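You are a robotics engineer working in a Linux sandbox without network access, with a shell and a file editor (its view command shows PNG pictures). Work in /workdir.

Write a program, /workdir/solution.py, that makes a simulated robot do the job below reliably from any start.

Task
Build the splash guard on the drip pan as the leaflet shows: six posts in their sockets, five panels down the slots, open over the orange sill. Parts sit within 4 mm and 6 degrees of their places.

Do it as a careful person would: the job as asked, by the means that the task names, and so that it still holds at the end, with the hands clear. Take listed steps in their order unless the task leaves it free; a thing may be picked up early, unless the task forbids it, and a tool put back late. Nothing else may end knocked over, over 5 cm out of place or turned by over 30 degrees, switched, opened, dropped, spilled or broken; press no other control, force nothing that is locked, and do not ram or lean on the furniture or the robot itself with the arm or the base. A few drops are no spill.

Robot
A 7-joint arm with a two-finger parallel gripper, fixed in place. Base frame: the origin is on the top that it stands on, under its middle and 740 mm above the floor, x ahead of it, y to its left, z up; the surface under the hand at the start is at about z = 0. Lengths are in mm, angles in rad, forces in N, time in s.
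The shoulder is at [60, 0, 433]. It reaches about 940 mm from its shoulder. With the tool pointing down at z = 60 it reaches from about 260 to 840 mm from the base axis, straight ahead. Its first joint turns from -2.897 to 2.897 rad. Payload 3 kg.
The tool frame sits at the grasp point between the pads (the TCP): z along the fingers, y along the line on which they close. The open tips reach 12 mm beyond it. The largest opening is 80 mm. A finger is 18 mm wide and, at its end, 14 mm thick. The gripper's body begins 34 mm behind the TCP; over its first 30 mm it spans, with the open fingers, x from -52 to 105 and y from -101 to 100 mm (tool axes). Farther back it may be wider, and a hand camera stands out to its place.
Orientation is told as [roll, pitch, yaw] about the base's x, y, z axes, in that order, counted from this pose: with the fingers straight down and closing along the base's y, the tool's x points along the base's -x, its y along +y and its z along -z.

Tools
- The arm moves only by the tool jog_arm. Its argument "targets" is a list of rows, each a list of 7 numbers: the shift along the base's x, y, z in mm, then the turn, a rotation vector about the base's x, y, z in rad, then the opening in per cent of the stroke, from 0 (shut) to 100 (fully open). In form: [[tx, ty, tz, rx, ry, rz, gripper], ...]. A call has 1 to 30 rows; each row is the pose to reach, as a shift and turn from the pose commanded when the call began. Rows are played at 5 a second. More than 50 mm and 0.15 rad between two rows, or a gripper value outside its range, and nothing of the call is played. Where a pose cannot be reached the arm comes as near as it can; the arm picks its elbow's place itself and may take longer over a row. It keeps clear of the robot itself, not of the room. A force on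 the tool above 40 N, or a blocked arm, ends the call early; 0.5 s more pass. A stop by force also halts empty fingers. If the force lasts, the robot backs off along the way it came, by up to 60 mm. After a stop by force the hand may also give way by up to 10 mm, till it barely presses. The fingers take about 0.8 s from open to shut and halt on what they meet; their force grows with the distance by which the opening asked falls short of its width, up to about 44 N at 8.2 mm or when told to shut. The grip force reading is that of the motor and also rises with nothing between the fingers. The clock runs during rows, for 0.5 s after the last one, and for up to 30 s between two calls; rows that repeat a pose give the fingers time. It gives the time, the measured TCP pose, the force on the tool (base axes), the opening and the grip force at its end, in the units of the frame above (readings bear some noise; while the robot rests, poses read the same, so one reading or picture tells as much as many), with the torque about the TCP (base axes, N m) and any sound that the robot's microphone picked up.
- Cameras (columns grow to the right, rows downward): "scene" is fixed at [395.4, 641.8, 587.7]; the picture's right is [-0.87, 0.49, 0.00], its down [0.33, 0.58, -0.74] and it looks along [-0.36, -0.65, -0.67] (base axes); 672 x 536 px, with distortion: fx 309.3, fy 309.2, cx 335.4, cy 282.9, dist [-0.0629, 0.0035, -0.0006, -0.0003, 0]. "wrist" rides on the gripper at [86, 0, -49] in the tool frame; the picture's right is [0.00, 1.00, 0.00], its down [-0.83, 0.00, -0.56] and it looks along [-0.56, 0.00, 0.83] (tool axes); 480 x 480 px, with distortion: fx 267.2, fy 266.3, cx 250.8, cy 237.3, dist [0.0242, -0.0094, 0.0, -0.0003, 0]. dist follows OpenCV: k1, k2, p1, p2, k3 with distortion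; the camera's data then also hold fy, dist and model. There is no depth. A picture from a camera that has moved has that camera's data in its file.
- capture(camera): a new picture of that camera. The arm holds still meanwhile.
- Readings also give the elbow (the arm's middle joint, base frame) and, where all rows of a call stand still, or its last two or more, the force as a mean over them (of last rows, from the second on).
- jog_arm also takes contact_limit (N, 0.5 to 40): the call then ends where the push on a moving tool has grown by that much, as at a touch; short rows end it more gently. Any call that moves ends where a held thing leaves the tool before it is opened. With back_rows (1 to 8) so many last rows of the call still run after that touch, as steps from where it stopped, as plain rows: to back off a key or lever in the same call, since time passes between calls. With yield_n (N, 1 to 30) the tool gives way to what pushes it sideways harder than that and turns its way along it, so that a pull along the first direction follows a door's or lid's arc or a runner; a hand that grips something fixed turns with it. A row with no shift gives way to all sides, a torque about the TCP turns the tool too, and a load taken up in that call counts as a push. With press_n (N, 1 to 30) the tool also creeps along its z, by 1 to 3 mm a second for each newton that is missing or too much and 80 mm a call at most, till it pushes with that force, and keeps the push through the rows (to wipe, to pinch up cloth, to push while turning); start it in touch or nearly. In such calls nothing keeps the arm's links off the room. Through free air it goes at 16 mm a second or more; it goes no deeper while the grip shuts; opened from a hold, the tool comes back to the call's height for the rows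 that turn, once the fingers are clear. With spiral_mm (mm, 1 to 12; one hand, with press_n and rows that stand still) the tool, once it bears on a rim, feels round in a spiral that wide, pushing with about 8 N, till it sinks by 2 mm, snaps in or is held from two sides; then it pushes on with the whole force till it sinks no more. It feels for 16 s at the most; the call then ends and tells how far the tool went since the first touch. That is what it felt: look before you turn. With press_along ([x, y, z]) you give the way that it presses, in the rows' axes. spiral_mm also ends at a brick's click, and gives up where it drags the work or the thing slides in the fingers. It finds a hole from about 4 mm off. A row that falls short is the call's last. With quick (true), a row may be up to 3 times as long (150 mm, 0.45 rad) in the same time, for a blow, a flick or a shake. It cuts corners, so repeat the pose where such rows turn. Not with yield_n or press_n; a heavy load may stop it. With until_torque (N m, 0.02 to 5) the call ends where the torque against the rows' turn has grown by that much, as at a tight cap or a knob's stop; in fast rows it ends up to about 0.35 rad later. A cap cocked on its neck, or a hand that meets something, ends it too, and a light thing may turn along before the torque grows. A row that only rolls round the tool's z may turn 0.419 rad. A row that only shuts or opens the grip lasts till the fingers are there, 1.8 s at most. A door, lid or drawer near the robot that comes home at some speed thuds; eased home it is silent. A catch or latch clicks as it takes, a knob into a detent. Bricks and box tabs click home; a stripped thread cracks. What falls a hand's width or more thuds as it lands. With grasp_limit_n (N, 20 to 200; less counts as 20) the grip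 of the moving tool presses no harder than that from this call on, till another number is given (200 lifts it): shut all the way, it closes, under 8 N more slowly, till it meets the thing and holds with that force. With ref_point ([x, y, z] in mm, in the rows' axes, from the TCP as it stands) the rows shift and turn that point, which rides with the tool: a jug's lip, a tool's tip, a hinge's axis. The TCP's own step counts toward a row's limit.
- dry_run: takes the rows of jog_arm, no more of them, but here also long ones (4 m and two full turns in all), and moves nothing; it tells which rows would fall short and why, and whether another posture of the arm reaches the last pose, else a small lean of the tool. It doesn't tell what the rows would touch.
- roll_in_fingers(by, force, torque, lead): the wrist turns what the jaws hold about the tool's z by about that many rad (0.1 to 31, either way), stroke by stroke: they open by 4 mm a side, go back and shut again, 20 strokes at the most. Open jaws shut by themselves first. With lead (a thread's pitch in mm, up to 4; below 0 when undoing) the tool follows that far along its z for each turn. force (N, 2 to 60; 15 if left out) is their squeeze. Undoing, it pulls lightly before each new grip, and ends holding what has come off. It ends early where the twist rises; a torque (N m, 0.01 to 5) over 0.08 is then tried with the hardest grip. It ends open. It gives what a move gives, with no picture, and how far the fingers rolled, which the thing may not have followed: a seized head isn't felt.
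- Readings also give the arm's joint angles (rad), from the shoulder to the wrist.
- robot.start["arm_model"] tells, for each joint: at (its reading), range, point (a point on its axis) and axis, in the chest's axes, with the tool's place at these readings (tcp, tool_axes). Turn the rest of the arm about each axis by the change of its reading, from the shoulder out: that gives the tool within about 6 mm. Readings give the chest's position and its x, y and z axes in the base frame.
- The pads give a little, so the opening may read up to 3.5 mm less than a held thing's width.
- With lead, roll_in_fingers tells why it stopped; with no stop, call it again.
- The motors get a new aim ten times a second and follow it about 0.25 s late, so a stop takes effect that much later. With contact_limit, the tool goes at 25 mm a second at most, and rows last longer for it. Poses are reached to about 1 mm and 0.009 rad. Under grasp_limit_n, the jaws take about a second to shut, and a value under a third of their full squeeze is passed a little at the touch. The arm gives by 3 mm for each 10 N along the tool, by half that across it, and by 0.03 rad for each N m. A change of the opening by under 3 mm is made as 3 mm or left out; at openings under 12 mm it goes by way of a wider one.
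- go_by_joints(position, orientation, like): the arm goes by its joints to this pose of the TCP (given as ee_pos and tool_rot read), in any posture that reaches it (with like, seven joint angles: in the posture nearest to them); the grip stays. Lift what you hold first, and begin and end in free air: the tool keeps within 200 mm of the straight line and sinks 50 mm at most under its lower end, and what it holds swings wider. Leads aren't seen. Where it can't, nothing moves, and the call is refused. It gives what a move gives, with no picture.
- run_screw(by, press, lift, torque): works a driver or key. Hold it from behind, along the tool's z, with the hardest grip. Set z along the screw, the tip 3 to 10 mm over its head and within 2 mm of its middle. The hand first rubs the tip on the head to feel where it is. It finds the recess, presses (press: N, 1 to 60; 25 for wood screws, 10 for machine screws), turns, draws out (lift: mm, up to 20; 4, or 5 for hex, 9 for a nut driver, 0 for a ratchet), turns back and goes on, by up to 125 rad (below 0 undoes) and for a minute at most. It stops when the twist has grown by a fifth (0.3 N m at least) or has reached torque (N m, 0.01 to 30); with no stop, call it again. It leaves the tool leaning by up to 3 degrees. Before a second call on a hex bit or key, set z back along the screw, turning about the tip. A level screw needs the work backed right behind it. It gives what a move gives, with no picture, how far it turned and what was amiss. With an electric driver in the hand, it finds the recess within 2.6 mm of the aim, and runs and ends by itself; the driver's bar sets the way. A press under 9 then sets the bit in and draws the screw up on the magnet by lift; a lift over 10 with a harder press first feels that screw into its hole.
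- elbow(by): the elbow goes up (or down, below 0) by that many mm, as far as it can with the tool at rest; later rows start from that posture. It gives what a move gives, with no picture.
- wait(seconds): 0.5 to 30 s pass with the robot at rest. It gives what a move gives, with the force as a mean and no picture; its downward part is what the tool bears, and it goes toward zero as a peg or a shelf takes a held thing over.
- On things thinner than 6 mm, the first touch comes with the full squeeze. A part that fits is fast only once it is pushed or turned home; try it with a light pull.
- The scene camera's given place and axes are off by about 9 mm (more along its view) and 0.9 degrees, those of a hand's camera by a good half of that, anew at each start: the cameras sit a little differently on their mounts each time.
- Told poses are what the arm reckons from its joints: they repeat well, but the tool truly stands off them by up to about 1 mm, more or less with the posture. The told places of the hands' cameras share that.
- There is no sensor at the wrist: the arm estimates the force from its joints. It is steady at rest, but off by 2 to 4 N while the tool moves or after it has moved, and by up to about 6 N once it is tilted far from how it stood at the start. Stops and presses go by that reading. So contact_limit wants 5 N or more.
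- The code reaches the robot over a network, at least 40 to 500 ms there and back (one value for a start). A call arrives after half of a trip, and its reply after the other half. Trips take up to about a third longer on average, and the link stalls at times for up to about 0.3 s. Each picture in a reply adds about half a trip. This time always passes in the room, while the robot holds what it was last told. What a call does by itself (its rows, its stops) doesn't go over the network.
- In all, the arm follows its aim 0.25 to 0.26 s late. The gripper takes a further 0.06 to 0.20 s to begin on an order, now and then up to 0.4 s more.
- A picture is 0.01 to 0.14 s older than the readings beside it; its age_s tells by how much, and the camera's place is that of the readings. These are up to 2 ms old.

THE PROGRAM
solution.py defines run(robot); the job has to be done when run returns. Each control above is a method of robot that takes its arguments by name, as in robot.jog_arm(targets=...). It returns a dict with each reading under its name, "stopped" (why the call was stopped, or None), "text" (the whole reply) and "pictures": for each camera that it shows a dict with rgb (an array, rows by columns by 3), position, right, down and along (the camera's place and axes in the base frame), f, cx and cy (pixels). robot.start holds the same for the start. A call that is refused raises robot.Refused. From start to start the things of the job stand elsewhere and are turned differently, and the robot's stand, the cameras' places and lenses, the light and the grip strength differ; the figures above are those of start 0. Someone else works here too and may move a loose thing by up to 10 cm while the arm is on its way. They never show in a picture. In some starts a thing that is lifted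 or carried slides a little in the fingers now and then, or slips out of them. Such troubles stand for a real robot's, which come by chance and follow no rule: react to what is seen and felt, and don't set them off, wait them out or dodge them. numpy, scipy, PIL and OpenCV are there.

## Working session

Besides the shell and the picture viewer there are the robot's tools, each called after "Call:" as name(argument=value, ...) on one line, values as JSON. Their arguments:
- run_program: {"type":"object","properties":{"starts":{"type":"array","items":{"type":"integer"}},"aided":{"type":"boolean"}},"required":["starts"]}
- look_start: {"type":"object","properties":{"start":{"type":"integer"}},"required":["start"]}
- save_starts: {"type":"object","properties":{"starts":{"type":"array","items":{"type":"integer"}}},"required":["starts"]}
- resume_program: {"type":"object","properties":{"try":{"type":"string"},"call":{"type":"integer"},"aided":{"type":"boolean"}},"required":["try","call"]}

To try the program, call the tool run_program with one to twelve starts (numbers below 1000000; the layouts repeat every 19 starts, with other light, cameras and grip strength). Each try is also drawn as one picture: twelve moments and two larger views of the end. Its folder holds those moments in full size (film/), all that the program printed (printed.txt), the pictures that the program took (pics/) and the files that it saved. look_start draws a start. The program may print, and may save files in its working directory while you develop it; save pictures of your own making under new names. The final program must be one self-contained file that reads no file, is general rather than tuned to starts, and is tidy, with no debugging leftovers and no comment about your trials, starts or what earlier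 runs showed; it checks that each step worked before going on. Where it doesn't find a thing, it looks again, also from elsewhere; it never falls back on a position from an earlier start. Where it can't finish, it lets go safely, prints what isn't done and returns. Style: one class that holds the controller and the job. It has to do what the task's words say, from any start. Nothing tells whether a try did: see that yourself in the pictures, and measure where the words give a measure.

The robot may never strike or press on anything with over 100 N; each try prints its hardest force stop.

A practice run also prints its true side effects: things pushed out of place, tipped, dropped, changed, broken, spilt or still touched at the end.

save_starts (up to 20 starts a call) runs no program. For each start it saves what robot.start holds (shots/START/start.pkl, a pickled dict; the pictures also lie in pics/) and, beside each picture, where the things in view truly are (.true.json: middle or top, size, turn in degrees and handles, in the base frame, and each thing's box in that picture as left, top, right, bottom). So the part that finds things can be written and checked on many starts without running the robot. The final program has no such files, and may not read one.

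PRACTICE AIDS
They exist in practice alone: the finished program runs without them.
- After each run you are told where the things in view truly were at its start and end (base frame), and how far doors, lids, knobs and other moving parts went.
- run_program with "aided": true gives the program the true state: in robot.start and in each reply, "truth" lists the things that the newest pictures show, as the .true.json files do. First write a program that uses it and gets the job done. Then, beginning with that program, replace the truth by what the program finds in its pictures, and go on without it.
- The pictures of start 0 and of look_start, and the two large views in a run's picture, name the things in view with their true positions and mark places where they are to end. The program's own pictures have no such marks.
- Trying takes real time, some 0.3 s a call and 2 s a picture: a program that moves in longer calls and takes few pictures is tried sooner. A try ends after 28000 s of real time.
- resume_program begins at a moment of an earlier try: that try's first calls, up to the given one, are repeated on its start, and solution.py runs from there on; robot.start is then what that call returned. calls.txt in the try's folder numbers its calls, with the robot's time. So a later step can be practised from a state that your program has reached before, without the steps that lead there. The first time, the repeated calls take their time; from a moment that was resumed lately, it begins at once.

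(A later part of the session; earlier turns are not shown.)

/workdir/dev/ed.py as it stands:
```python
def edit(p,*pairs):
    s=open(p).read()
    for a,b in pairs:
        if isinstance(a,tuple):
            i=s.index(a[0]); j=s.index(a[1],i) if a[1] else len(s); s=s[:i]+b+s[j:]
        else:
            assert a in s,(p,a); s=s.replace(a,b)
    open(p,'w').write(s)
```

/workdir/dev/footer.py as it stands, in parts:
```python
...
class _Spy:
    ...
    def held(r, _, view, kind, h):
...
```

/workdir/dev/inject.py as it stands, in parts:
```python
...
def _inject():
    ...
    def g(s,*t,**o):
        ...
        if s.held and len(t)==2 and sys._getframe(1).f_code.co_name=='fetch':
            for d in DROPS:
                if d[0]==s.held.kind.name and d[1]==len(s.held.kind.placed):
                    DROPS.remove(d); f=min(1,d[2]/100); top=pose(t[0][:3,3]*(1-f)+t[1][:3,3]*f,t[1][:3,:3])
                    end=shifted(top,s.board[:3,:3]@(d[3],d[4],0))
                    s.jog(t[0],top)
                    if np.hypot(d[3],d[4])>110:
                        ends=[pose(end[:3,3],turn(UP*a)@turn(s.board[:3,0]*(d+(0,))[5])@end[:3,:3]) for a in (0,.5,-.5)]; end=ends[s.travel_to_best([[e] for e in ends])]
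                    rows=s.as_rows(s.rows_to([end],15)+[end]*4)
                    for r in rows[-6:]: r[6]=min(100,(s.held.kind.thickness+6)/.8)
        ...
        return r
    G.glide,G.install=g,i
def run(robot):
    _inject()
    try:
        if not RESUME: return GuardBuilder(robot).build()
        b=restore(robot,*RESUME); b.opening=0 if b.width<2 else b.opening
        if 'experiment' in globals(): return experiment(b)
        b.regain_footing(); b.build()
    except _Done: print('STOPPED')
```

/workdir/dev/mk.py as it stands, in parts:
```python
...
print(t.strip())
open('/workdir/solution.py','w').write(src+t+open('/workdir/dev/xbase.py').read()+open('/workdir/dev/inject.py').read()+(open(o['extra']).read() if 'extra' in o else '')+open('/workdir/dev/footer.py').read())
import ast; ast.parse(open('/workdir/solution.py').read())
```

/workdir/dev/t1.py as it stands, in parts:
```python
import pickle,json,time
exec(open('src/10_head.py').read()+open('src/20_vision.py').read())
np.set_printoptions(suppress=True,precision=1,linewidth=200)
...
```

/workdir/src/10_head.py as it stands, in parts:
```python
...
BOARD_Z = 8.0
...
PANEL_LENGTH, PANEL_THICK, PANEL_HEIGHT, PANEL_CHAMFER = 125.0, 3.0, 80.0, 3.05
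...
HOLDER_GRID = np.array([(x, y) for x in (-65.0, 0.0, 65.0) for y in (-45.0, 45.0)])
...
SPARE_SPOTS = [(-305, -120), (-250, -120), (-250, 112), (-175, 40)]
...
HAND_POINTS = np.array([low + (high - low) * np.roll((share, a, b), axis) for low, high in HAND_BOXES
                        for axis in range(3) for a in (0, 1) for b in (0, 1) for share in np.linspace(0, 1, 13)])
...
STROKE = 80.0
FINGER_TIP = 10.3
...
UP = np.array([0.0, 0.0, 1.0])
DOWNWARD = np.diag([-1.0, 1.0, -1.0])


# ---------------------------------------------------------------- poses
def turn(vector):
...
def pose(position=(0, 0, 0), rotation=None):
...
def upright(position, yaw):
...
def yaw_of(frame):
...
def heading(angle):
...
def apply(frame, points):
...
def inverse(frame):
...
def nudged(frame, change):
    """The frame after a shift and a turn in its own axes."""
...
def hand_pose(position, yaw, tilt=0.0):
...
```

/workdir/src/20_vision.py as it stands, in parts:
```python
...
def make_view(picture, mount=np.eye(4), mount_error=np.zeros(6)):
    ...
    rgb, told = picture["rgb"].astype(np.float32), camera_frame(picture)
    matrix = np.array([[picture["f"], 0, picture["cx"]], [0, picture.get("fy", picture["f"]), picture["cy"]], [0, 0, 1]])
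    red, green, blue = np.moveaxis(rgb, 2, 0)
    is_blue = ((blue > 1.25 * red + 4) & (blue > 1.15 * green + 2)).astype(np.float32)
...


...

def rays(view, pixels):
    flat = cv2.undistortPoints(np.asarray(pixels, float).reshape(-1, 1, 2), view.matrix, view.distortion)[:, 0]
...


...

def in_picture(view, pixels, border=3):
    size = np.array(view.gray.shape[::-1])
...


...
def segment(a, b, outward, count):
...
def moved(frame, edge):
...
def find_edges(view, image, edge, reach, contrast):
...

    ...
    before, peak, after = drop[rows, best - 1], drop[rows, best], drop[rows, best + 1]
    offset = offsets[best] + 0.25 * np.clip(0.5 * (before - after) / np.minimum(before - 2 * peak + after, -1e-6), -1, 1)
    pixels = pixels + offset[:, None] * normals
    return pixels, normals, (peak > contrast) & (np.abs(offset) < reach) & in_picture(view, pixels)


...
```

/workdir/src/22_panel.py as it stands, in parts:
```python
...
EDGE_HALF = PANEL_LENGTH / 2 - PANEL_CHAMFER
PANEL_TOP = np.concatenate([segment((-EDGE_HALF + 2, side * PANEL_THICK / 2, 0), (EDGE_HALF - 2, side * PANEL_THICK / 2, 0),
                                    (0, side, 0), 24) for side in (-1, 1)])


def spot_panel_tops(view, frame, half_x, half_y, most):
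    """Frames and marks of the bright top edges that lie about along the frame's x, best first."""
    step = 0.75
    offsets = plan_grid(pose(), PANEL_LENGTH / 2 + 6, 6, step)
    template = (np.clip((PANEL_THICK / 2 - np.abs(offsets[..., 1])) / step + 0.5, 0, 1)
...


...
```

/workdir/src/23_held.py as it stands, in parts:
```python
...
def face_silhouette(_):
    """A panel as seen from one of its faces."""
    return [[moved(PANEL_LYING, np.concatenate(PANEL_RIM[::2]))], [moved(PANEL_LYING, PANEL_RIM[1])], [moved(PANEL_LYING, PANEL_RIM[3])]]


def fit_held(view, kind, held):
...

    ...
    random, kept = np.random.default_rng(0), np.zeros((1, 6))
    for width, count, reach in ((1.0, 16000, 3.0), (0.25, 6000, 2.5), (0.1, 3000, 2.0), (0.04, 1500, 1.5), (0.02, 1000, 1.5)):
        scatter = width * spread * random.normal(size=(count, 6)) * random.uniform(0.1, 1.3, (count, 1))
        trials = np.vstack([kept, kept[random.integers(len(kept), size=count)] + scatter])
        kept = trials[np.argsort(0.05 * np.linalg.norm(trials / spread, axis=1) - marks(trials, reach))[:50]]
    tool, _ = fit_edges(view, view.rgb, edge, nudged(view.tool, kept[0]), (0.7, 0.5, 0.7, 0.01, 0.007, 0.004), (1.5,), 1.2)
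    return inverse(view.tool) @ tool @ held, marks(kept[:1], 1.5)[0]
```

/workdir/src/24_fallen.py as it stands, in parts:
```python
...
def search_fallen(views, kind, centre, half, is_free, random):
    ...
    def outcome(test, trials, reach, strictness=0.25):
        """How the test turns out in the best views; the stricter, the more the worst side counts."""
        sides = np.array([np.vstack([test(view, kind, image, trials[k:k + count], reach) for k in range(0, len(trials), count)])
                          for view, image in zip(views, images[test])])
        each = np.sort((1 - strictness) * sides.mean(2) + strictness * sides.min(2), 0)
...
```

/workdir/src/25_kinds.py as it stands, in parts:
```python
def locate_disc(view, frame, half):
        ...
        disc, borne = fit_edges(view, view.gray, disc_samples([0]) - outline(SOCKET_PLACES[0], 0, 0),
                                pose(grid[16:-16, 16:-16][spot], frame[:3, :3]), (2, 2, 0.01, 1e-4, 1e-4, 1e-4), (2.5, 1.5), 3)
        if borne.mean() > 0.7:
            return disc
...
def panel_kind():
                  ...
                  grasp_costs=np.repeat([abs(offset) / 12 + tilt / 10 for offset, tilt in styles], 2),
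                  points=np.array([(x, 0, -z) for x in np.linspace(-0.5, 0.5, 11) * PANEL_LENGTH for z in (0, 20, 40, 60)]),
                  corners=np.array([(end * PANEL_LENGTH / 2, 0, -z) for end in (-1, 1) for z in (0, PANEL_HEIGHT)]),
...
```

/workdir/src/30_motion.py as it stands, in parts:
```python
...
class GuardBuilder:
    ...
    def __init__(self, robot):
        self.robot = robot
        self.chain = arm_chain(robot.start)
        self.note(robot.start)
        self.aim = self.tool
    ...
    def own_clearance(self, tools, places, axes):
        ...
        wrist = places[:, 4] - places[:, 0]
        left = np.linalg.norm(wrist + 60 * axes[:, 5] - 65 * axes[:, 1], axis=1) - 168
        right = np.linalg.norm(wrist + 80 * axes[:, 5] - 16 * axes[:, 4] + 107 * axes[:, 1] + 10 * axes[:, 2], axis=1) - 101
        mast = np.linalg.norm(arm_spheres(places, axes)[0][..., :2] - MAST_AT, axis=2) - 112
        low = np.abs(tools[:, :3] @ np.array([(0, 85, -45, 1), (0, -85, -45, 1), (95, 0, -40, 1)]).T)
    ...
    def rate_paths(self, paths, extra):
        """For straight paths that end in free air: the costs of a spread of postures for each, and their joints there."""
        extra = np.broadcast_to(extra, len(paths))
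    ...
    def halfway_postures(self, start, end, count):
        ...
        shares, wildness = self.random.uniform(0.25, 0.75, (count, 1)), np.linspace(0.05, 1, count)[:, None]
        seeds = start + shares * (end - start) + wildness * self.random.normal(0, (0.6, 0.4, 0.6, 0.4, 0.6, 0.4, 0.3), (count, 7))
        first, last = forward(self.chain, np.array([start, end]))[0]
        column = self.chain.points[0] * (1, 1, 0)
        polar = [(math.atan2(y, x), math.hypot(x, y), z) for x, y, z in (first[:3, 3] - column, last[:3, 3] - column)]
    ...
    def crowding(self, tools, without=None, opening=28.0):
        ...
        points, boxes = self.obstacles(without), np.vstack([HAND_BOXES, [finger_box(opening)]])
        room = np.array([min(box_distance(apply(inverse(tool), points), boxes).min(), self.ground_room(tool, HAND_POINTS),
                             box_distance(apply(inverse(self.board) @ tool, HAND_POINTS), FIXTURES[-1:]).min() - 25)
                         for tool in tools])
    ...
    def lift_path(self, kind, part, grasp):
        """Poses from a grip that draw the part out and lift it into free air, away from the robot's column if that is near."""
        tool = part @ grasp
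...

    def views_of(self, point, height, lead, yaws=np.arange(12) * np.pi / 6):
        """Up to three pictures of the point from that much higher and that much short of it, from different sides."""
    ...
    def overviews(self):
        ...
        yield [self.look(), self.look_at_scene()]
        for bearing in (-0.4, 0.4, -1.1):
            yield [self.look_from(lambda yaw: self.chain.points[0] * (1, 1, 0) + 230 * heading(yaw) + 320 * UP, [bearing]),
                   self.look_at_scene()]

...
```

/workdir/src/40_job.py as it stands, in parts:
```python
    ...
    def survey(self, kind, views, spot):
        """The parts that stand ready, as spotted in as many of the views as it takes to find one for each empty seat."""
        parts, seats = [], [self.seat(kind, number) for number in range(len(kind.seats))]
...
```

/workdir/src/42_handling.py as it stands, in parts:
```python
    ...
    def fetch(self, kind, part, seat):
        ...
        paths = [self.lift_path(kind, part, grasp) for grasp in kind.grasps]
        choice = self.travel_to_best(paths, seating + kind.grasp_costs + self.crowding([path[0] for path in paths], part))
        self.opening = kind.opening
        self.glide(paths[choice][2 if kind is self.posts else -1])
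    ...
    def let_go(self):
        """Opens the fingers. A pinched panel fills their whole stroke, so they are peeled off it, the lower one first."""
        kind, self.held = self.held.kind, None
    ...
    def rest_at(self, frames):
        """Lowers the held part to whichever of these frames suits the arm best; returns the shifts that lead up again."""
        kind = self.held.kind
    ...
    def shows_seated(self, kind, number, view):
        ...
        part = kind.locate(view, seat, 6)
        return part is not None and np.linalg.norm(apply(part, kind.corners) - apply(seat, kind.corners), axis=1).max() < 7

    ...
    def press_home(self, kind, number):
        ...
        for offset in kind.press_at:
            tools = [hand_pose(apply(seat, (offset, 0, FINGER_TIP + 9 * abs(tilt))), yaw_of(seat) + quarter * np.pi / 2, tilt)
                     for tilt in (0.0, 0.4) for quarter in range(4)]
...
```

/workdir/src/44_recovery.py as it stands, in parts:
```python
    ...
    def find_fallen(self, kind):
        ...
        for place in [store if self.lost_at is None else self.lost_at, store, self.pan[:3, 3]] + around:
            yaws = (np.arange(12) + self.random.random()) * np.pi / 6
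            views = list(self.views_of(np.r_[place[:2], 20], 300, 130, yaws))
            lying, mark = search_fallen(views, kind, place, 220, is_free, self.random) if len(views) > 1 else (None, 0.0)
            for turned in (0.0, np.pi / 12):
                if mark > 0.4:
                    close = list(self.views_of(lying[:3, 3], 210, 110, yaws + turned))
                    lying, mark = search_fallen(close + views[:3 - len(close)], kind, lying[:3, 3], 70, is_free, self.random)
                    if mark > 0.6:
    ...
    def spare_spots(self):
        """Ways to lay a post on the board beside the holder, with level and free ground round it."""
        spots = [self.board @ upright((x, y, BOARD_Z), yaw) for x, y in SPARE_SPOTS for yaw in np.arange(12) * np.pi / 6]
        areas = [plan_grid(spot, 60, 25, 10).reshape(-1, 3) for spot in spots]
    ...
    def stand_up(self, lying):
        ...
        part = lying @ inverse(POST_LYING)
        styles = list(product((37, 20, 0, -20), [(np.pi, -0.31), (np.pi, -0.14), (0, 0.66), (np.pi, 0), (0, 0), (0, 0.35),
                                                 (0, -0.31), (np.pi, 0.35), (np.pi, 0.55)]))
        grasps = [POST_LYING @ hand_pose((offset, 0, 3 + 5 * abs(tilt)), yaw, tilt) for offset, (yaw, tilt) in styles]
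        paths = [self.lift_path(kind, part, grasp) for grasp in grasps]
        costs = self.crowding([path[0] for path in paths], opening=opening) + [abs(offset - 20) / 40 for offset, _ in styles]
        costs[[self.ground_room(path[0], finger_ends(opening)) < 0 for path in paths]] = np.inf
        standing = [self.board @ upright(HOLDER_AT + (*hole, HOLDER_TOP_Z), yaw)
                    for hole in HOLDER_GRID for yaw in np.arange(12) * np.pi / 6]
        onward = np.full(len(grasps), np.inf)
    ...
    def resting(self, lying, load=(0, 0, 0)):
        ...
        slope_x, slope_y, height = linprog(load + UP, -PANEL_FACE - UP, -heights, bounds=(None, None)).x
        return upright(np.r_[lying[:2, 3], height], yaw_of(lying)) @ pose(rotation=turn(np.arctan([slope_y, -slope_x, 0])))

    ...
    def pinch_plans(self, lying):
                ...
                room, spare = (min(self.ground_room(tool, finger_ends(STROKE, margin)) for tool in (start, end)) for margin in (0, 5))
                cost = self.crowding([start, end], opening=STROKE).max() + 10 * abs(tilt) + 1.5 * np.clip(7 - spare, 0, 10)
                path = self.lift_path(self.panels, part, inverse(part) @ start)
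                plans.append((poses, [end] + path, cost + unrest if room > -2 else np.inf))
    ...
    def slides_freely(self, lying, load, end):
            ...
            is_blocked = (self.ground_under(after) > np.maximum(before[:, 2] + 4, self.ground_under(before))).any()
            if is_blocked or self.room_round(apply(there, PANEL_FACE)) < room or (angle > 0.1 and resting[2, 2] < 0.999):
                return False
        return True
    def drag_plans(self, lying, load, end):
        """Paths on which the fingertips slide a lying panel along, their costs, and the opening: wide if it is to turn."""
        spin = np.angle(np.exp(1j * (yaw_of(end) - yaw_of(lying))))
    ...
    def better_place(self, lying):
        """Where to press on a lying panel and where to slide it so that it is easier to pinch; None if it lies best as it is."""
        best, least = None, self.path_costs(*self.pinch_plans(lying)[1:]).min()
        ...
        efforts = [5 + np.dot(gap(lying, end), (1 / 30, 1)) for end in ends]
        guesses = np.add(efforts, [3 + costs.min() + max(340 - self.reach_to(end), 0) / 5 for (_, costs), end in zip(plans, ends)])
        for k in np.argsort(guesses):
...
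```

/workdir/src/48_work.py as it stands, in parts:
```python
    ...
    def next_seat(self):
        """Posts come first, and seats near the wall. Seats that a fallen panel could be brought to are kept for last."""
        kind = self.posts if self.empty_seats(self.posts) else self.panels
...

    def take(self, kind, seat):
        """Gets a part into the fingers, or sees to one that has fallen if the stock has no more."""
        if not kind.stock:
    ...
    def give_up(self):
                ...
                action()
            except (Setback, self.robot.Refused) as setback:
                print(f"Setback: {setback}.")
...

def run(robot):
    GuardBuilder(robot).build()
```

```bash
cd /workdir && cat > dev/wrap.py <<'EOF'
"""wraps lines over 120 columns at the shallowest comma / for / if"""
import glob,tokenize,io,ast,sys
for f in sorted(glob.glob('/workdir/src/*.py')):
    src=open(f).read(); pre='class A:\n' if src.lstrip('\n').startswith('    ') else ''
    s=pre+src; before=ast.dump(ast.parse(s)); skip=set()
    while True:
        L=s.split('\n'); todo=[i for i,l in enumerate(L) if len(l)>120 and l not in skip]
        if not todo: break
        i=todo[0]; stack=[]; c=[]; prev=None
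        for t in tokenize.generate_tokens(io.StringIO(s).readline):
            if t.start[0]>i+1: break
            if t.start[0]==i+1 and stack and prev.end[0]==i+1 and t.type!=tokenize.NL:
                p=0 if t.string=='for' else 0.3 if prev.string==',' else 0.6 if t.string in('if','+','@') and L[i][t.start[1]-1]==' ' else None
                if p is not None and t.start[1]<=121 and stack[-1]+len(L[i])-t.start[1]<=120: c.append((len(stack)+p,-t.start[1],stack[-1]))
            if t.type==tokenize.OP and t.string in '([{': stack.append(t.end[1])
            if t.type==tokenize.OP and t.string in ')]}': stack.pop()
            prev=t
        if not c: print('BY HAND',f[13:],L[i].strip()); skip.add(L[i]); continue
        _,col,ind=min(c); L[i]=L[i][:-col].rstrip()+'\n'+' '*ind+L[i][-col:]; print(L[i]); s='\n'.join(L)
    assert ast.dump(ast.parse(s))==before
    if len(sys.argv)>1: open(f,'w').write(s[len(pre):])
EOF
python3 - <<'EOF'
import sys; sys.path.insert(0,'dev')
from ed import edit
edit('src/20_vision.py',(('def rays(','def in_picture'),''),
 ('''    matrix = np.array([[picture["f"], 0, picture["cx"]], [0, picture.get("fy", picture["f"]), picture["cy"]], [0, 0, 1]])
''','''    fx, fy = picture["f"], picture.get("fy", picture["f"])
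    matrix = np.array([[fx, 0, picture["cx"]], [0, fy, picture["cy"]], [0, 0, 1]])
'''),
 ('''    offset = offsets[best] + 0.25 * np.clip(0.5 * (before - after) / np.minimum(before - 2 * peak + after, -1e-6), -1, 1)
''','''    bend = np.minimum(before - 2 * peak + after, -1e-6)
    offset = offsets[best] + 0.25 * np.clip(0.5 * (before - after) / bend, -1, 1)
'''))
edit('src/22_panel.py',(('PANEL_TOP =','\n\n\ndef spot_panel'),'''PANEL_TOP = np.concatenate([segment((-EDGE_HALF + 2, side * PANEL_THICK / 2, 0),
                                    (EDGE_HALF - 2, side * PANEL_THICK / 2, 0), (0, side, 0), 24) for side in (-1, 1)])'''))
edit('src/23_held.py',
 ('''    return [[moved(PANEL_LYING, np.concatenate(PANEL_RIM[::2]))], [moved(PANEL_LYING, PANEL_RIM[1])], [moved(PANEL_LYING, PANEL_RIM[3])]]''',
  '''    return [[moved(PANEL_LYING, edge)] for edge in (np.concatenate(PANEL_RIM[::2]), PANEL_RIM[1], PANEL_RIM[3])]'''),
 ('''(0.1, 3000, 2.0), (0.04, 1500, 1.5), (0.02, 1000, 1.5)):''','''(0.1, 3000, 2.0),
                                (0.04, 1500, 1.5), (0.02, 1000, 1.5)):'''),
 ('''nudged(view.tool, kept[0]), (0.7,''','''nudged(view.tool, kept[0]),
                        (0.7,'''))
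edit('src/24_fallen.py',
 ('''        sides = np.array([np.vstack([test(view, kind, image, trials[k:k + count], reach) for k in range(0, len(trials), count)])
''','''        batches = [trials[k:k + count] for k in range(0, len(trials), count)]
        sides = np.array([np.vstack([test(view, kind, image, batch, reach) for batch in batches])
'''))
edit('src/25_kinds.py',('''frame[:3, :3]), (2, 2, 0.01,''','''frame[:3, :3]),
                                (2, 2, 0.01,'''),
 ('''                  points=np.array([(x, 0, -z) for x in np.linspace(-0.5, 0.5, 11) * PANEL_LENGTH for z in (0, 20, 40, 60)]),''',
  '''                  points=np.array(list(product(np.linspace(-0.5, 0.5, 11) * PANEL_LENGTH, [0], (0, -20, -40, -60)))),'''))
edit('src/30_motion.py',
 ('''        right = np.linalg.norm(wrist + 80 * axes[:, 5] - 16 * axes[:, 4] + 107 * axes[:, 1] + 10 * axes[:, 2], axis=1) - 101
''','''        right = np.linalg.norm(wrist + np.array([0, 107, 10, 0, -16, 80, 0]) @ axes, axis=1) - 101
'''),
 ('''wrist + 60 * axes[:, 5] - 65 * axes[:, 1], axis=1)''','''wrist + np.array([0, -65, 0, 0, 0, 60, 0]) @ axes, axis=1)'''),
 ('''For straight paths that end in free air: the costs of a spread of postures for each, and their joints there.''','''For each straight path into free air: the costs of a spread of postures, and their joints at its end.'''),
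 ('''        seeds = start + shares * (end - start) + wildness * self.random.normal(0, (0.6, 0.4, 0.6, 0.4, 0.6, 0.4, 0.3), (count, 7))
''','''        seeds = start + shares * (end - start)
        seeds += wildness * self.random.normal(0, (0.6, 0.4, 0.6, 0.4, 0.6, 0.4, 0.3), (count, 7))
'''),
 ('''boxes).min(), self.ground_room(tool, HAND_POINTS),''','''boxes).min(),
                             self.ground_room(tool, HAND_POINTS),'''),
 ('''Poses from a grip that draw the part out and lift it into free air, away from the robot's column if that is near.''','''Poses from a grip that draw the part out and lift it into free air, clear of the robot's column.'''),
 ('''        for bearing in (-0.4, 0.4, -1.1):
            yield [self.look_from(lambda yaw: self.chain.points[0] * (1, 1, 0) + 230 * heading(yaw) + 320 * UP, [bearing]),
                   self.look_at_scene()]''','''        centre = self.chain.points[0] * (1, 1, 0) + 320 * UP
        for bearing in (-0.4, 0.4, -1.1):
            yield [self.look_from(lambda yaw: centre + 230 * heading(yaw), [bearing]), self.look_at_scene()]'''))
edit('src/40_job.py',('''The parts that stand ready, as spotted in as many of the views as it takes to find one for each empty seat.''','''The parts that stand ready, from as many of the views as it takes to find one for each empty seat.'''))
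edit('src/42_handling.py',
 ('''        choice = self.travel_to_best(paths, seating + kind.grasp_costs + self.crowding([path[0] for path in paths], part))
''','''        taking = kind.grasp_costs + self.crowding([path[0] for path in paths], part)
        choice = self.travel_to_best(paths, taking + seating)
'''),
 ('''Opens the fingers. A pinched panel fills their whole stroke, so they are peeled off it, the lower one first.''','''Opens the fingers. A pinched panel fills their stroke, so they are peeled off it, the lower one first.'''),
 ('''Lowers the held part to whichever of these frames suits the arm best; returns the shifts that lead up again.''','''Lowers the held part to the frame that suits the arm best; returns the shifts that lead up again.'''),
 ('''        return part is not None and np.linalg.norm(apply(part, kind.corners) - apply(seat, kind.corners), axis=1).max() < 7''',
  '''        return part is not None and np.linalg.norm(apply(part - seat, kind.corners), axis=1).max() < 7'''),
 ('''            tools = [hand_pose(apply(seat, (offset, 0, FINGER_TIP + 9 * abs(tilt))), yaw_of(seat) + quarter * np.pi / 2, tilt)''',
  '''            tools = [seat @ hand_pose((offset, 0, FINGER_TIP + 9 * tilt), quarter * np.pi / 2, tilt)'''))
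edit('src/44_recovery.py',
 ('''            lying, mark = search_fallen(views, kind, place, 220, is_free, self.random) if len(views) > 1 else (None, 0.0)
''','''            if len(views) < 2:
                continue
            lying, mark = search_fallen(views, kind, place, 220, is_free, self.random)
'''),
 ('''                    close = list(self.views_of(lying[:3, 3], 210, 110, yaws + turned))
                    lying, mark = search_fallen(close + views[:3 - len(close)], kind,''','''                    close = [*self.views_of(lying[:3, 3], 210, 110, yaws + turned), *views][:3]
                    lying, mark = search_fallen(close, kind,'''),
 ('''        spots = [self.board @ upright((x, y, BOARD_Z), yaw) for x, y in SPARE_SPOTS for yaw in np.arange(12) * np.pi / 6]''',
  '''        spots = [self.board @ upright((x, y, BOARD_Z), yaw) for x, y in SPARE_SPOTS for yaw in ALL_ROUND]'''),
 ('''                    for hole in HOLDER_GRID for yaw in np.arange(12) * np.pi / 6]''','''                    for hole in HOLDER_GRID for yaw in ALL_ROUND]'''),
 ('''(np.arange(12) + self.random.random()) * np.pi / 6''','''ALL_ROUND + self.random.random() * ALL_ROUND[1]'''),
 (('''        styles = list(product((37, 20''','''        grasps = [POST_LYING'''),'''        leans = [*product([0], (-0.31, 0, 0.35, 0.66)), *product([np.pi], (-0.31, -0.14, 0, 0.35, 0.55))]
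        styles = list(product((37, 20, 0, -20), leans))
'''),
 ('''opening=opening) + [abs(offset - 20) / 40 for offset, _ in styles]''','''opening=opening)
        costs += [abs(offset - 20) / 40 for offset, _ in styles]'''),
 ('''        return upright(np.r_[lying[:2, 3], height], yaw_of(lying)) @ pose(rotation=turn(np.arctan([slope_y, -slope_x, 0])))''',
  '''        slant = turn(np.arctan([slope_y, -slope_x, 0]))
        return upright(np.r_[lying[:2, 3], height], yaw_of(lying)) @ pose(rotation=slant)'''),
 ('''            if is_blocked or self.room_round(apply(there, PANEL_FACE)) < room or (angle > 0.1 and resting[2, 2] < 0.999):
''','''            turns_aslant = angle > 0.1 and resting[2, 2] < 0.999
            if is_blocked or turns_aslant or self.room_round(apply(there, PANEL_FACE)) < room:
'''),
 ('''opening=STROKE).max() + 10 * abs(tilt) + 1.5 * np.clip(7 - spare, 0, 10)''','''opening=STROKE).max()
                cost += 10 * abs(tilt) + 1.5 * np.clip(7 - spare, 0, 10)'''),
 ('''Paths on which the fingertips slide a lying panel along, their costs, and the opening: wide if it is to turn.''','''Paths on which the fingertips slide a lying panel, their costs, and the opening: wide if it is to turn.'''),
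 ('''Where to press on a lying panel and where to slide it so that it is easier to pinch; None if it lies best as it is.''','''Where to press on a lying panel and where to slide it for an easier pinch; None if it lies best as it is.'''),
 ('''        guesses = np.add(efforts, [3 + costs.min() + max(340 - self.reach_to(end), 0) / 5 for (_, costs), end in zip(plans, ends)])''',
  '''        guesses = [effort + 3 + costs.min() + max(340 - self.reach_to(end), 0) / 5
                   for effort, (_, costs), end in zip(efforts, plans, ends)]'''))
edit('src/30_motion.py',('yaws=np.arange(12) * np.pi / 6','yaws=ALL_ROUND'))
edit('src/10_head.py',('''DOWNWARD = np.diag([-1.0, 1.0, -1.0])
''','''DOWNWARD = np.diag([-1.0, 1.0, -1.0])
ALL_ROUND = np.arange(12) * np.pi / 6
'''))
edit('src/48_work.py',(('''        """Posts come first''','''\n    def take'''),'''        """Posts come first, and seats near the wall. Those that a fallen panel could be brought to come last."""
        def urgency(number):
            awkwardness = min(self.level_cost(number), 20) if kind is self.panels else 0
            return awkwardness, (inverse(self.board) @ self.seat(kind, number))[1, 3]

        kind = self.posts if self.empty_seats(self.posts) else self.panels
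        return kind, max(self.empty_seats(kind), key=urgency)
'''))
EOF
python3 dev/wrap.py write; grep -n "rays\|on_plane" dev/footer.py dev/xbase.py
```

```text
    half = np.array([(PANEL_LENGTH / 2, 0, PANEL_CHAMFER - PANEL_HEIGHT), (PANEL_LENGTH / 2, 0, -PANEL_CHAMFER),
                     (EDGE_HALF, 0, 0)])
                  locate=locate_panel, silhouette=panel_silhouette, contrast=0.15,
                  slack=(4, 0.5, 4, 0.004, 0.07, 0.003),
        peeled = [self.aim @ pivot @ pose(rotation=turn([side * angle, 0, 0])) @ inverse(pivot)
                  for angle in (0.08, 0.16, 0.24)]
            unrest += 100 * max(tipping(shifted(lying, push * edge[:3, 1]), half[:3, 1] * reach)
                                for push, reach in ((8, 38), (22, 0)))
                room, spare = (min(self.ground_room(tool, finger_ends(STROKE, margin)) for tool in (start, end))
                               for margin in (0, 5))
        levelling = [poses(PINCH_ROLL * (1 - share), 5 + 4 * share, depth + 1.7 * share)
                     for share in np.linspace(0, 1, 8)]
```

```bash
cd /workdir && python3 - <<'EOF'
import sys; sys.path.insert(0,'dev')
from ed import edit
s=open('src/48_work.py').read().replace('except (Setback, self.robot.Refused) as setback:','except self.setbacks as setback:'); open('src/48_work.py','w').write(s)
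edit('src/30_motion.py',('''        self.robot = robot
''','''        self.robot = robot
        self.setbacks = (Setback, robot.Refused, ValueError, cv2.error)     # the last two: a fit that breaks down
'''))
edit('dev/inject.py',('''            for d in DROPS:
                if d[0]==s.held.kind.name and d[1]==len(s.held.kind.placed):
                    DROPS.remove(d); ''','''            for d in DROPS:
                if d[0]==s.held.kind.name and d[1]==len(s.held.kind.placed):
                    DROPS.remove(d)
                    if len(d)==2:
                        way=(sys._getframe(1).f_locals['seat']-t[1])[:3,3]@s.board[:3,:3]*RNG.uniform(.1,.9)
                        d+=(100,*way[:2]) if RNG.random()<.4 else (RNG.uniform(30,80),*(RNG.uniform(4,12)*heading(RNG.uniform(0,7)))[:2])
                    print('DROP',d[:2],np.round(d[2:]))
                    '''),
('''def run(robot):
    _inject()
''','''def run(robot):
    global RNG,DROPS
    RNG=np.random.default_rng(int(robot.start['pictures']['scene']['rgb'].sum()))
    DROPS=[(d,int(RNG.integers(6 if d=='post' else 5))) if isinstance(d,str) else d for d in DROPS]
    _inject()
'''),
('''    G.glide,G.install=g,i
''','''    G.glide,G.install=g,i
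    def loud(f):
        def w(s):
            try: return f(s)
            except (ValueError,cv2.error):
                import traceback; print(traceback.format_exc()); raise
        return w
    G.step,G.regain_footing=loud(G.step),loud(G.regain_footing)
'''))
EOF
python3 dev/mk.py drops="['post','panel']"
```

```text
DROPS=['post','panel']
STOP=99
RESUME=None
```

Call:
run_program(starts=[117,118,119,120,121,122,123,124], aided=true)

```text
start 117: the program ran to its end; ended at 511 s after 335 calls; force stops 0; side effects: none; picture: runs/055_start117/film.png
truly, at the start (base frame, mm): hexagonal drip pan middle [450.0, -283.0, 27.0], turned -111.0 degrees; slotted corner post middle [803.0, -265.0, 60.0], turned 180.0 degrees; slotted corner post middle [738.0, -265.0, 60.0], turned -155.0 degrees; slotted corner post middle [673.0, -265.0, 60.0], turned -130.0 degrees; slotted corner post middle [803.0, -355.0, 60.0], turned -105.0 degrees; slotted corner post middle [738.0, -355.0, 60.0], turned -80.0 degrees; slotted corner post middle [673.0, -355.0, 60.0], turned -55.0 degrees; guard panel middle [133.0, -215.0, 48.0], turned 180.0 degrees; guard panel middle [133.0, -263.0, 48.0], turned 180.0 degrees; guard panel middle [133.0, -311.0, 48.0], turned 180.0 degrees; guard panel middle [133.0, -359.0, 48.0], turned 180.0 degrees; guard panel middle [133.0, -407.0, 48.0], turned 180.0 degrees; splash guard leaflet middle [433.0, -583.0, 133.0], turned 180.0 degrees; splash guard kit board middle [433.0, -315.0, 14.0], turned 180.0 degrees
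truly, at the end (base frame, mm): hexagonal drip pan middle [450.0, -283.0, 27.0], turned -111.0 degrees; slotted corner post middle [583.0, -263.0, 66.0], turned 129.0 degrees; slotted corner post middle [535.0, -389.0, 66.0], turned -171.0 degrees; slotted corner post middle [401.0, -410.0, 66.0], turned 129.0 degrees; slotted corner post middle [365.0, -179.0, 66.0], turned 129.0 degrees; slotted corner post middle [317.0, -304.0, 66.0], turned -51.0 degrees; slotted corner post middle [498.0, -158.0, 66.0], turned 69.0 degrees; guard panel middle [541.0, -211.0, 72.0], turned -51.0 degrees; guard panel middle [432.0, -168.0, 72.0], turned -171.0 degrees; guard panel middle [559.0, -326.0, 72.0], turned -111.0 degrees; guard panel middle [359.0, -358.0, 72.0], turned -51.0 degrees; guard panel middle [468.0, -400.0, 72.0], turned -171.0 degrees; splash guard kit board middle [433.0, -315.0, 14.0], turned 180.0 degrees; splash guard leaflet middle [433.0, -583.0, 133.0], turned 180.0 degrees

start 118: the program ran to its end; ended at 719 s after 429 calls; force stops 0; side effects: none; picture: runs/055_start118/film.png
truly, at the start (base frame, mm): hexagonal drip pan middle [405.0, -215.0, 27.0], turned -7.0 degrees; slotted corner post middle [803.0, -265.0, 60.0], turned 180.0 degrees; slotted corner post middle [738.0, -265.0, 60.0], turned -155.0 degrees; slotted corner post middle [673.0, -265.0, 60.0], turned -130.0 degrees; slotted corner post middle [803.0, -355.0, 60.0], turned -105.0 degrees; slotted corner post middle [738.0, -355.0, 60.0], turned -80.0 degrees; slotted corner post middle [673.0, -355.0, 60.0], turned -55.0 degrees; guard panel middle [133.0, -215.0, 48.0], turned 180.0 degrees; guard panel middle [133.0, -263.0, 48.0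], turned 180.0 degrees; guard panel middle [133.0, -311.0, 48.0], turned 180.0 degrees; guard panel middle [133.0, -359.0, 48.0], turned 180.0 degrees; guard panel middle [133.0, -407.0, 48.0], turned 180.0 degrees; splash guard kit board middle [433.0, -315.0, 14.0], turned 180.0 degrees; splash guard leaflet middle [433.0, -583.0, 133.0], turned 180.0 degrees
truly, at the end (base frame, mm): hexagonal drip pan middle [406.0, -213.0, 27.0], turned -7.0 degrees; slotted corner post middle [272.0, -197.0, 66.0], turned 53.0 degrees; slotted corner post middle [540.0, -229.0, 66.0], turned -126.0 degrees; slotted corner post middle [459.0, -338.0, 66.0], turned 173.0 degrees; slotted corner post middle [487.0, -105.0, 66.0], turned 173.0 degrees; slotted corner post middle [353.0, -89.0, 66.0], turned 113.0 degrees; slotted corner post middle [325.0, -321.0, 66.0], turned -127.0 degrees; guard panel middle [514.0, -168.0, 72.0], turned -67.0 degrees; guard panel middle [311.0, -144.0, 72.0], turned -127.0 degrees; guard panel middle [299.0, -260.0, 72.0], turned -67.0 degrees; guard panel middle [500.0, -284.0, 72.0], turned -127.0 degrees; guard panel middle [421.0, -97.0, 72.0], turned -7.0 degrees; splash guard kit board middle [433.0, -315.0, 14.0], turned 180.0 degrees; splash guard leaflet middle [433.0, -583.0, 133.0], turned 180.0 degrees

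start 119: the program ran to its end; ended at 1425 s after 656 calls; force stops 0; side effects: none; picture: runs/055_start119/film.png
truly, at the start (base frame, mm): hexagonal drip pan middle [335.0, -185.0, 27.0], turned 97.0 degrees; slotted corner post middle [703.0, -265.0, 60.0], turned 180.0 degrees; slotted corner post middle [638.0, -265.0, 60.0], turned -155.0 degrees; slotted corner post middle [573.0, -265.0, 60.0], turned -130.0 degrees; slotted corner post middle [703.0, -355.0, 60.0], turned -105.0 degrees; slotted corner post middle [638.0, -355.0, 60.0], turned -80.0 degrees; slotted corner post middle [573.0, -355.0, 60.0], turned -55.0 degrees; guard panel middle [33.0, -215.0, 48.0], turned 180.0 degrees; guard panel middle [33.0, -263.0, 48.0], turned 180.0 degrees; guard panel middle [33.0, -311.0, 48.0], turned 180.0 degrees; guard panel middle [33.0, -359.0, 48.0], turned 180.0 degrees; guard panel middle [33.0, -407.0, 48.0], turned 180.0 degrees; splash guard leaflet middle [333.0, -583.0, 133.0], turned 180.0 degrees; splash guard kit board middle [333.0, -315.0, 14.0], turned 180.0 degrees
truly, at the end (base frame, mm): hexagonal drip pan middle [336.0, -184.0, 27.0], turned 97.0 degrees; slotted corner post middle [211.0, -131.0, 66.0], turned 37.0 degrees; slotted corner post middle [229.0, -265.0, 66.0], turned -143.0 degrees; slotted corner post middle [319.0, -50.0, 66.0], turned 97.0 degrees; slotted corner post middle [444.0, -102.0, 66.0], turned -83.0 degrees; slotted corner post middle [460.0, -236.0, 66.0], turned -22.0 degrees; slotted corner post middle [353.0, -318.0, 66.0], turned -83.0 degrees; guard panel middle [221.0, -199.0, 72.0], turned 97.0 degrees; guard panel middle [407.0, -277.0, 72.0], turned -143.0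 degrees; guard panel middle [291.0, -292.0, 72.0], turned 157.0 degrees; guard panel middle [265.0, -91.0, 72.0], turned -143.0 degrees; guard panel middle [62.0, -400.0, 27.0], turned -169.0 degrees; splash guard kit board middle [333.0, -314.0, 14.0], turned 180.0 degrees

start 120: the program ran to its end; ended at 519 s after 347 calls; force stops 0; side effects: none; picture: runs/055_start120/film.png
truly, at the start (base frame, mm): hexagonal drip pan middle [444.0, 59.0, 27.0], turned 46.0 degrees; slotted corner post middle [720.0, 345.0, 60.0], turned -135.0 degrees; slotted corner post middle [674.0, 299.0, 60.0], turned -110.0 degrees; slotted corner post middle [628.0, 253.0, 60.0], turned -85.0 degrees; slotted corner post middle [783.0, 281.0, 60.0], turned -60.0 degrees; slotted corner post middle [737.0, 236.0, 60.0], turned -35.0 degrees; slotted corner post middle [691.0, 190.0, 60.0], turned -10.0 degrees; guard panel middle [211.0, -93.0, 48.0], turned -135.0 degrees; guard panel middle [245.0, -127.0, 48.0], turned -135.0 degrees; guard panel middle [279.0, -161.0, 48.0], turned -135.0 degrees; guard panel middle [313.0, -195.0, 48.0], turned -135.0 degrees; guard panel middle [346.0, -229.0, 48.0], turned -135.0 degrees; splash guard leaflet middle [683.0, -141.0, 133.0], turned -135.0 degrees; splash guard kit board middle [494.0, 48.0, 14.0], turned -135.0 degrees
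truly, at the end (base frame, mm): hexagonal drip pan middle [444.0, 60.0, 27.0], turned 46.0 degrees; slotted corner post middle [539.0, 157.0, 66.0], turned 166.0 degrees; slotted corner post middle [576.0, 27.0, 66.0], turned -134.0 degrees; slotted corner post middle [482.0, -69.0, 66.0], turned 166.0 degrees; slotted corner post middle [314.0, 93.0, 66.0], turned 166.0 degrees; slotted corner post middle [351.0, -37.0, 66.0], turned -134.0 degrees; slotted corner post middle [407.0, 190.0, 66.0], turned -14.0 degrees; guard panel middle [473.0, 174.0, 72.0], turned 166.0 degrees; guard panel middle [360.0, 142.0, 72.0], turned -134.0 degrees; guard panel middle [332.0, 29.0, 72.0], turned 106.0 degrees; guard panel middle [558.0, 92.0, 72.0], turned -74.0 degrees; guard panel middle [416.0, -53.0, 72.0], turned 166.0 degrees; splash guard kit board middle [494.0, 48.0, 14.0], turned -135.0 degrees; splash guard leaflet middle [683.0, -141.0, 133.0], turned -135.0 degrees

start 121: the program ran to its end; ended at 667 s after 313 calls; force stops 0; side effects: none; picture: runs/055_start121/film.png
truly, at the start (base frame, mm): hexagonal drip pan middle [401.0, -185.0, 27.0], turned -2.0 degrees; slotted corner post middle [803.0, -265.0, 60.0], turned 180.0 degrees; slotted corner post middle [738.0, -265.0, 60.0], turned -155.0 degrees; slotted corner post middle [673.0, -265.0, 60.0], turned -130.0 degrees; slotted corner post middle [803.0, -355.0, 60.0], turned -105.0 degrees; slotted corner post middle [738.0, -355.0, 60.0], turned -80.0 degrees; slotted corner post middle [673.0, -355.0, 60.0], turned -55.0 degrees; guard panel middle [133.0, -215.0, 48.0], turned 180.0 degrees; guard panel middle [133.0, -263.0, 48.0], turned 180.0 degrees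; guard panel middle [133.0, -311.0, 48.0], turned 180.0 degrees; guard panel middle [133.0, -359.0, 48.0], turned 180.0 degrees; guard panel middle [133.0, -407.0, 48.0], turned 180.0 degrees; splash guard leaflet middle [433.0, -583.0, 133.0], turned -180.0 degrees; splash guard kit board middle [433.0, -315.0, 14.0], turned 180.0 degrees
truly, at the end (base frame, mm): hexagonal drip pan middle [401.0, -185.0, 27.0], turned -2.0 degrees; slotted corner post middle [267.0, -180.0, 66.0], turned 59.0 degrees; slotted corner post middle [330.0, -300.0, 66.0], turned 118.0 degrees; slotted corner post middle [505.0, -349.0, 20.0], turned 137.0 degrees; slotted corner post middle [880.0, -541.0, 12.0], turned 127.0 degrees; slotted corner post middle [537.0, -190.0, 66.0], turned -121.0 degrees; slotted corner post middle [465.0, -304.0, 66.0], turned -63.0 degrees; guard panel middle [133.0, -215.0, 48.0], turned -180.0 degrees; guard panel middle [133.0, -263.0, 48.0], turned -180.0 degrees; guard panel middle [133.0, -311.0, 48.0], turned -180.0 degrees; guard panel middle [133.0, -359.0, 48.0], turned -180.0 degrees; guard panel middle [133.0, -407.0, 48.0], turned -180.0 degrees; rumpled yellow t-shirt middle [983.0, -257.0, 36.0], its own corners (two of the hem, then the upper outer ends) [[1063.0, -257.0, 2.0], [990.0, -268.0, 2.0], [936.0, -165.0, 1.0], [1038.0, -340.0, 1.0]], the middle of its top edge [901.0, -244.0, 5.0], 19% lying open; splash guard kit board middle [433.0, -315.0, 14.0], turned -180.0 degrees

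start 122: the program ran to its end; ended at 478 s after 306 calls; force stops 0; side effects: none; picture: runs/055_start122/film.png
truly, at the start (base frame, mm): hexagonal drip pan middle [476.0, 152.0, 27.0], turned -64.0 degrees; slotted corner post middle [755.0, 380.0, 60.0], turned -135.0 degrees; slotted corner post middle [709.0, 334.0, 60.0], turned -110.0 degrees; slotted corner post middle [663.0, 288.0, 60.0], turned -85.0 degrees; slotted corner post middle [819.0, 317.0, 60.0], turned -60.0 degrees; slotted corner post middle [773.0, 271.0, 60.0], turned -35.0 degrees; slotted corner post middle [727.0, 225.0, 60.0], turned -10.0 degrees; guard panel middle [246.0, -58.0, 48.0], turned -135.0 degrees; guard panel middle [280.0, -92.0, 48.0], turned -135.0 degrees; guard panel middle [314.0, -126.0, 48.0], turned -135.0 degrees; guard panel middle [348.0, -160.0, 48.0], turned -135.0 degrees; guard panel middle [382.0, -194.0, 48.0], turned -135.0 degrees; splash guard kit board middle [529.0, 83.0, 14.0], turned -135.0 degrees; splash guard leaflet middle [718.0, -106.0, 133.0], turned -135.0 degrees
truly, at the end (base frame, mm): hexagonal drip pan middle [467.0, 157.0, 27.0], turned -65.0 degrees; slotted corner post middle [332.0, 168.0, 66.0], turned 55.0 degrees; slotted corner post middle [390.0, 47.0, 66.0], turned 115.0 degrees; slotted corner post middle [524.0, 36.0, 66.0], turned -65.0 degrees; slotted corner post middle [409.0, 280.0, 66.0], turned -125.0 degrees; slotted corner post middle [544.0, 268.0, 66.0], turned -65.0 degrees; slotted corner post middle [601.0, 147.0, 66.0], turned -5.0 degrees; guard panel middle [478.0, 274.0, 72.0], turned -5.0 degrees; guard panel middle [573.0, 207.0, 72.0], turned -65.0 degrees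; guard panel middle [372.0, 225.0, 72.0], turned 55.0 degrees; guard panel middle [458.0, 41.0, 72.0], turned -5.0 degrees; guard panel middle [563.0, 91.0, 72.0], turned -125.0 degrees; splash guard kit board middle [529.0, 83.0, 14.0], turned -135.0 degrees

start 123: the program ran to its end; ended at 684 s after 292 calls; force stops 0; side effects: none; picture: runs/055_start123/film.png
truly, at the start (base frame, mm): hexagonal drip pan middle [484.0, 162.0, 27.0], turned -154.0 degrees; slotted corner post middle [755.0, 380.0, 60.0], turned -135.0 degrees; slotted corner post middle [709.0, 334.0, 60.0], turned -110.0 degrees; slotted corner post middle [663.0, 288.0, 60.0], turned -85.0 degrees; slotted corner post middle [819.0, 317.0, 60.0], turned -60.0 degrees; slotted corner post middle [773.0, 271.0, 60.0], turned -35.0 degrees; slotted corner post middle [727.0, 225.0, 60.0], turned -10.0 degrees; guard panel middle [246.0, -58.0, 48.0], turned -135.0 degrees; guard panel middle [280.0, -92.0, 48.0], turned -135.0 degrees; guard panel middle [314.0, -126.0, 48.0], turned -135.0 degrees; guard panel middle [348.0, -160.0, 48.0], turned -135.0 degrees; guard panel middle [382.0, -194.0, 48.0], turned -135.0 degrees; splash guard leaflet middle [718.0, -106.0, 133.0], turned -135.0 degrees; splash guard kit board middle [529.0, 83.0, 14.0], turned -135.0 degrees
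truly, at the end (base frame, mm): hexagonal drip pan middle [484.0, 162.0, 27.0], turned -154.0 degrees; slotted corner post middle [363.0, 102.0, 66.0], turned 86.0 degrees; slotted corner post middle [605.0, 221.0, 66.0], turned -94.0 degrees; slotted corner post middle [597.0, 87.0, 66.0], turned -154.0 degrees; slotted corner post middle [869.0, 374.0, 22.0], turned -60.0 degrees; slotted corner post middle [977.0, 128.0, 12.0], turned 135.0 degrees; slotted corner post middle [476.0, 27.0, 66.0], turned -94.0 degrees; guard panel middle [246.0, -58.0, 48.0], turned -135.0 degrees; guard panel middle [280.0, -92.0, 48.0], turned -135.0 degrees; guard panel middle [314.0, -126.0, 48.0], turned -135.0 degrees; guard panel middle [348.0, -160.0, 48.0], turned -135.0 degrees; guard panel middle [382.0, -194.0, 48.0], turned -135.0 degrees; rumpled yellow t-shirt middle [877.0, 514.0, 36.0], its own corners (two of the hem, then the upper outer ends) [[934.0, 569.0, 2.0], [890.0, 511.0, 2.0], [778.0, 545.0, 1.0], [974.0, 493.0, 1.0]], the middle of its top edge [810.0, 464.0, 5.0], 19% lying open; splash guard kit board middle [529.0, 83.0, 14.0], turned -135.0 degrees

start 124: the program ran to its end; ended at 568 s after 345 calls; force stops 0; side effects: none; picture: runs/055_start124/film.png
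truly, at the start (base frame, mm): hexagonal drip pan middle [355.0, -239.0, 27.0], turned -95.0 degrees; slotted corner post middle [753.0, -265.0, 60.0], turned 180.0 degrees; slotted corner post middle [688.0, -265.0, 60.0], turned -155.0 degrees; slotted corner post middle [753.0, -355.0, 60.0], turned -105.0 degrees; slotted corner post middle [623.0, -355.0, 60.0], turned -55.0 degrees; guard panel middle [83.0, -215.0, 48.0], turned 180.0 degrees; guard panel middle [83.0, -263.0, 48.0], turned 180.0 degrees; guard panel middle [83.0, -311.0, 48.0], turned 180.0 degrees; guard panel middle [83.0, -359.0, 48.0], turned 180.0 degrees; guard panel middle [83.0, -407.0, 48.0], turned 180.0 degrees
truly, at the end (base frame, mm): hexagonal drip pan middle [356.0, -238.0, 27.0], turned -95.0 degrees; slotted corner post middle [368.0, -103.0, 66.0], turned -155.0 degrees; slotted corner post middle [234.0, -295.0, 66.0], turned 85.0 degrees; slotted corner post middle [345.0, -372.0, 66.0], turned 145.0 degrees; slotted corner post middle [246.0, -160.0, 66.0], turned 25.0 degrees; slotted corner post middle [479.0, -181.0, 66.0], turned -95.0 degrees; slotted corner post middle [467.0, -315.0, 66.0], turned -35.0 degrees; guard panel middle [423.0, -141.0, 72.0], turned -35.0 degrees; guard panel middle [473.0, -248.0, 72.0], turned -95.0 degrees; guard panel middle [307.0, -131.0, 72.0], turned 25.0 degrees; guard panel middle [290.0, -334.0, 72.0], turned 145.0 degrees; guard panel middle [406.0, -344.0, 72.0], turned -155.0 degrees; splash guard kit board middle [383.0, -315.0, 14.0], turned 180.0 degrees; splash guard leaflet middle [383.0, -583.0, 133.0], turned 180.0 degrees
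```

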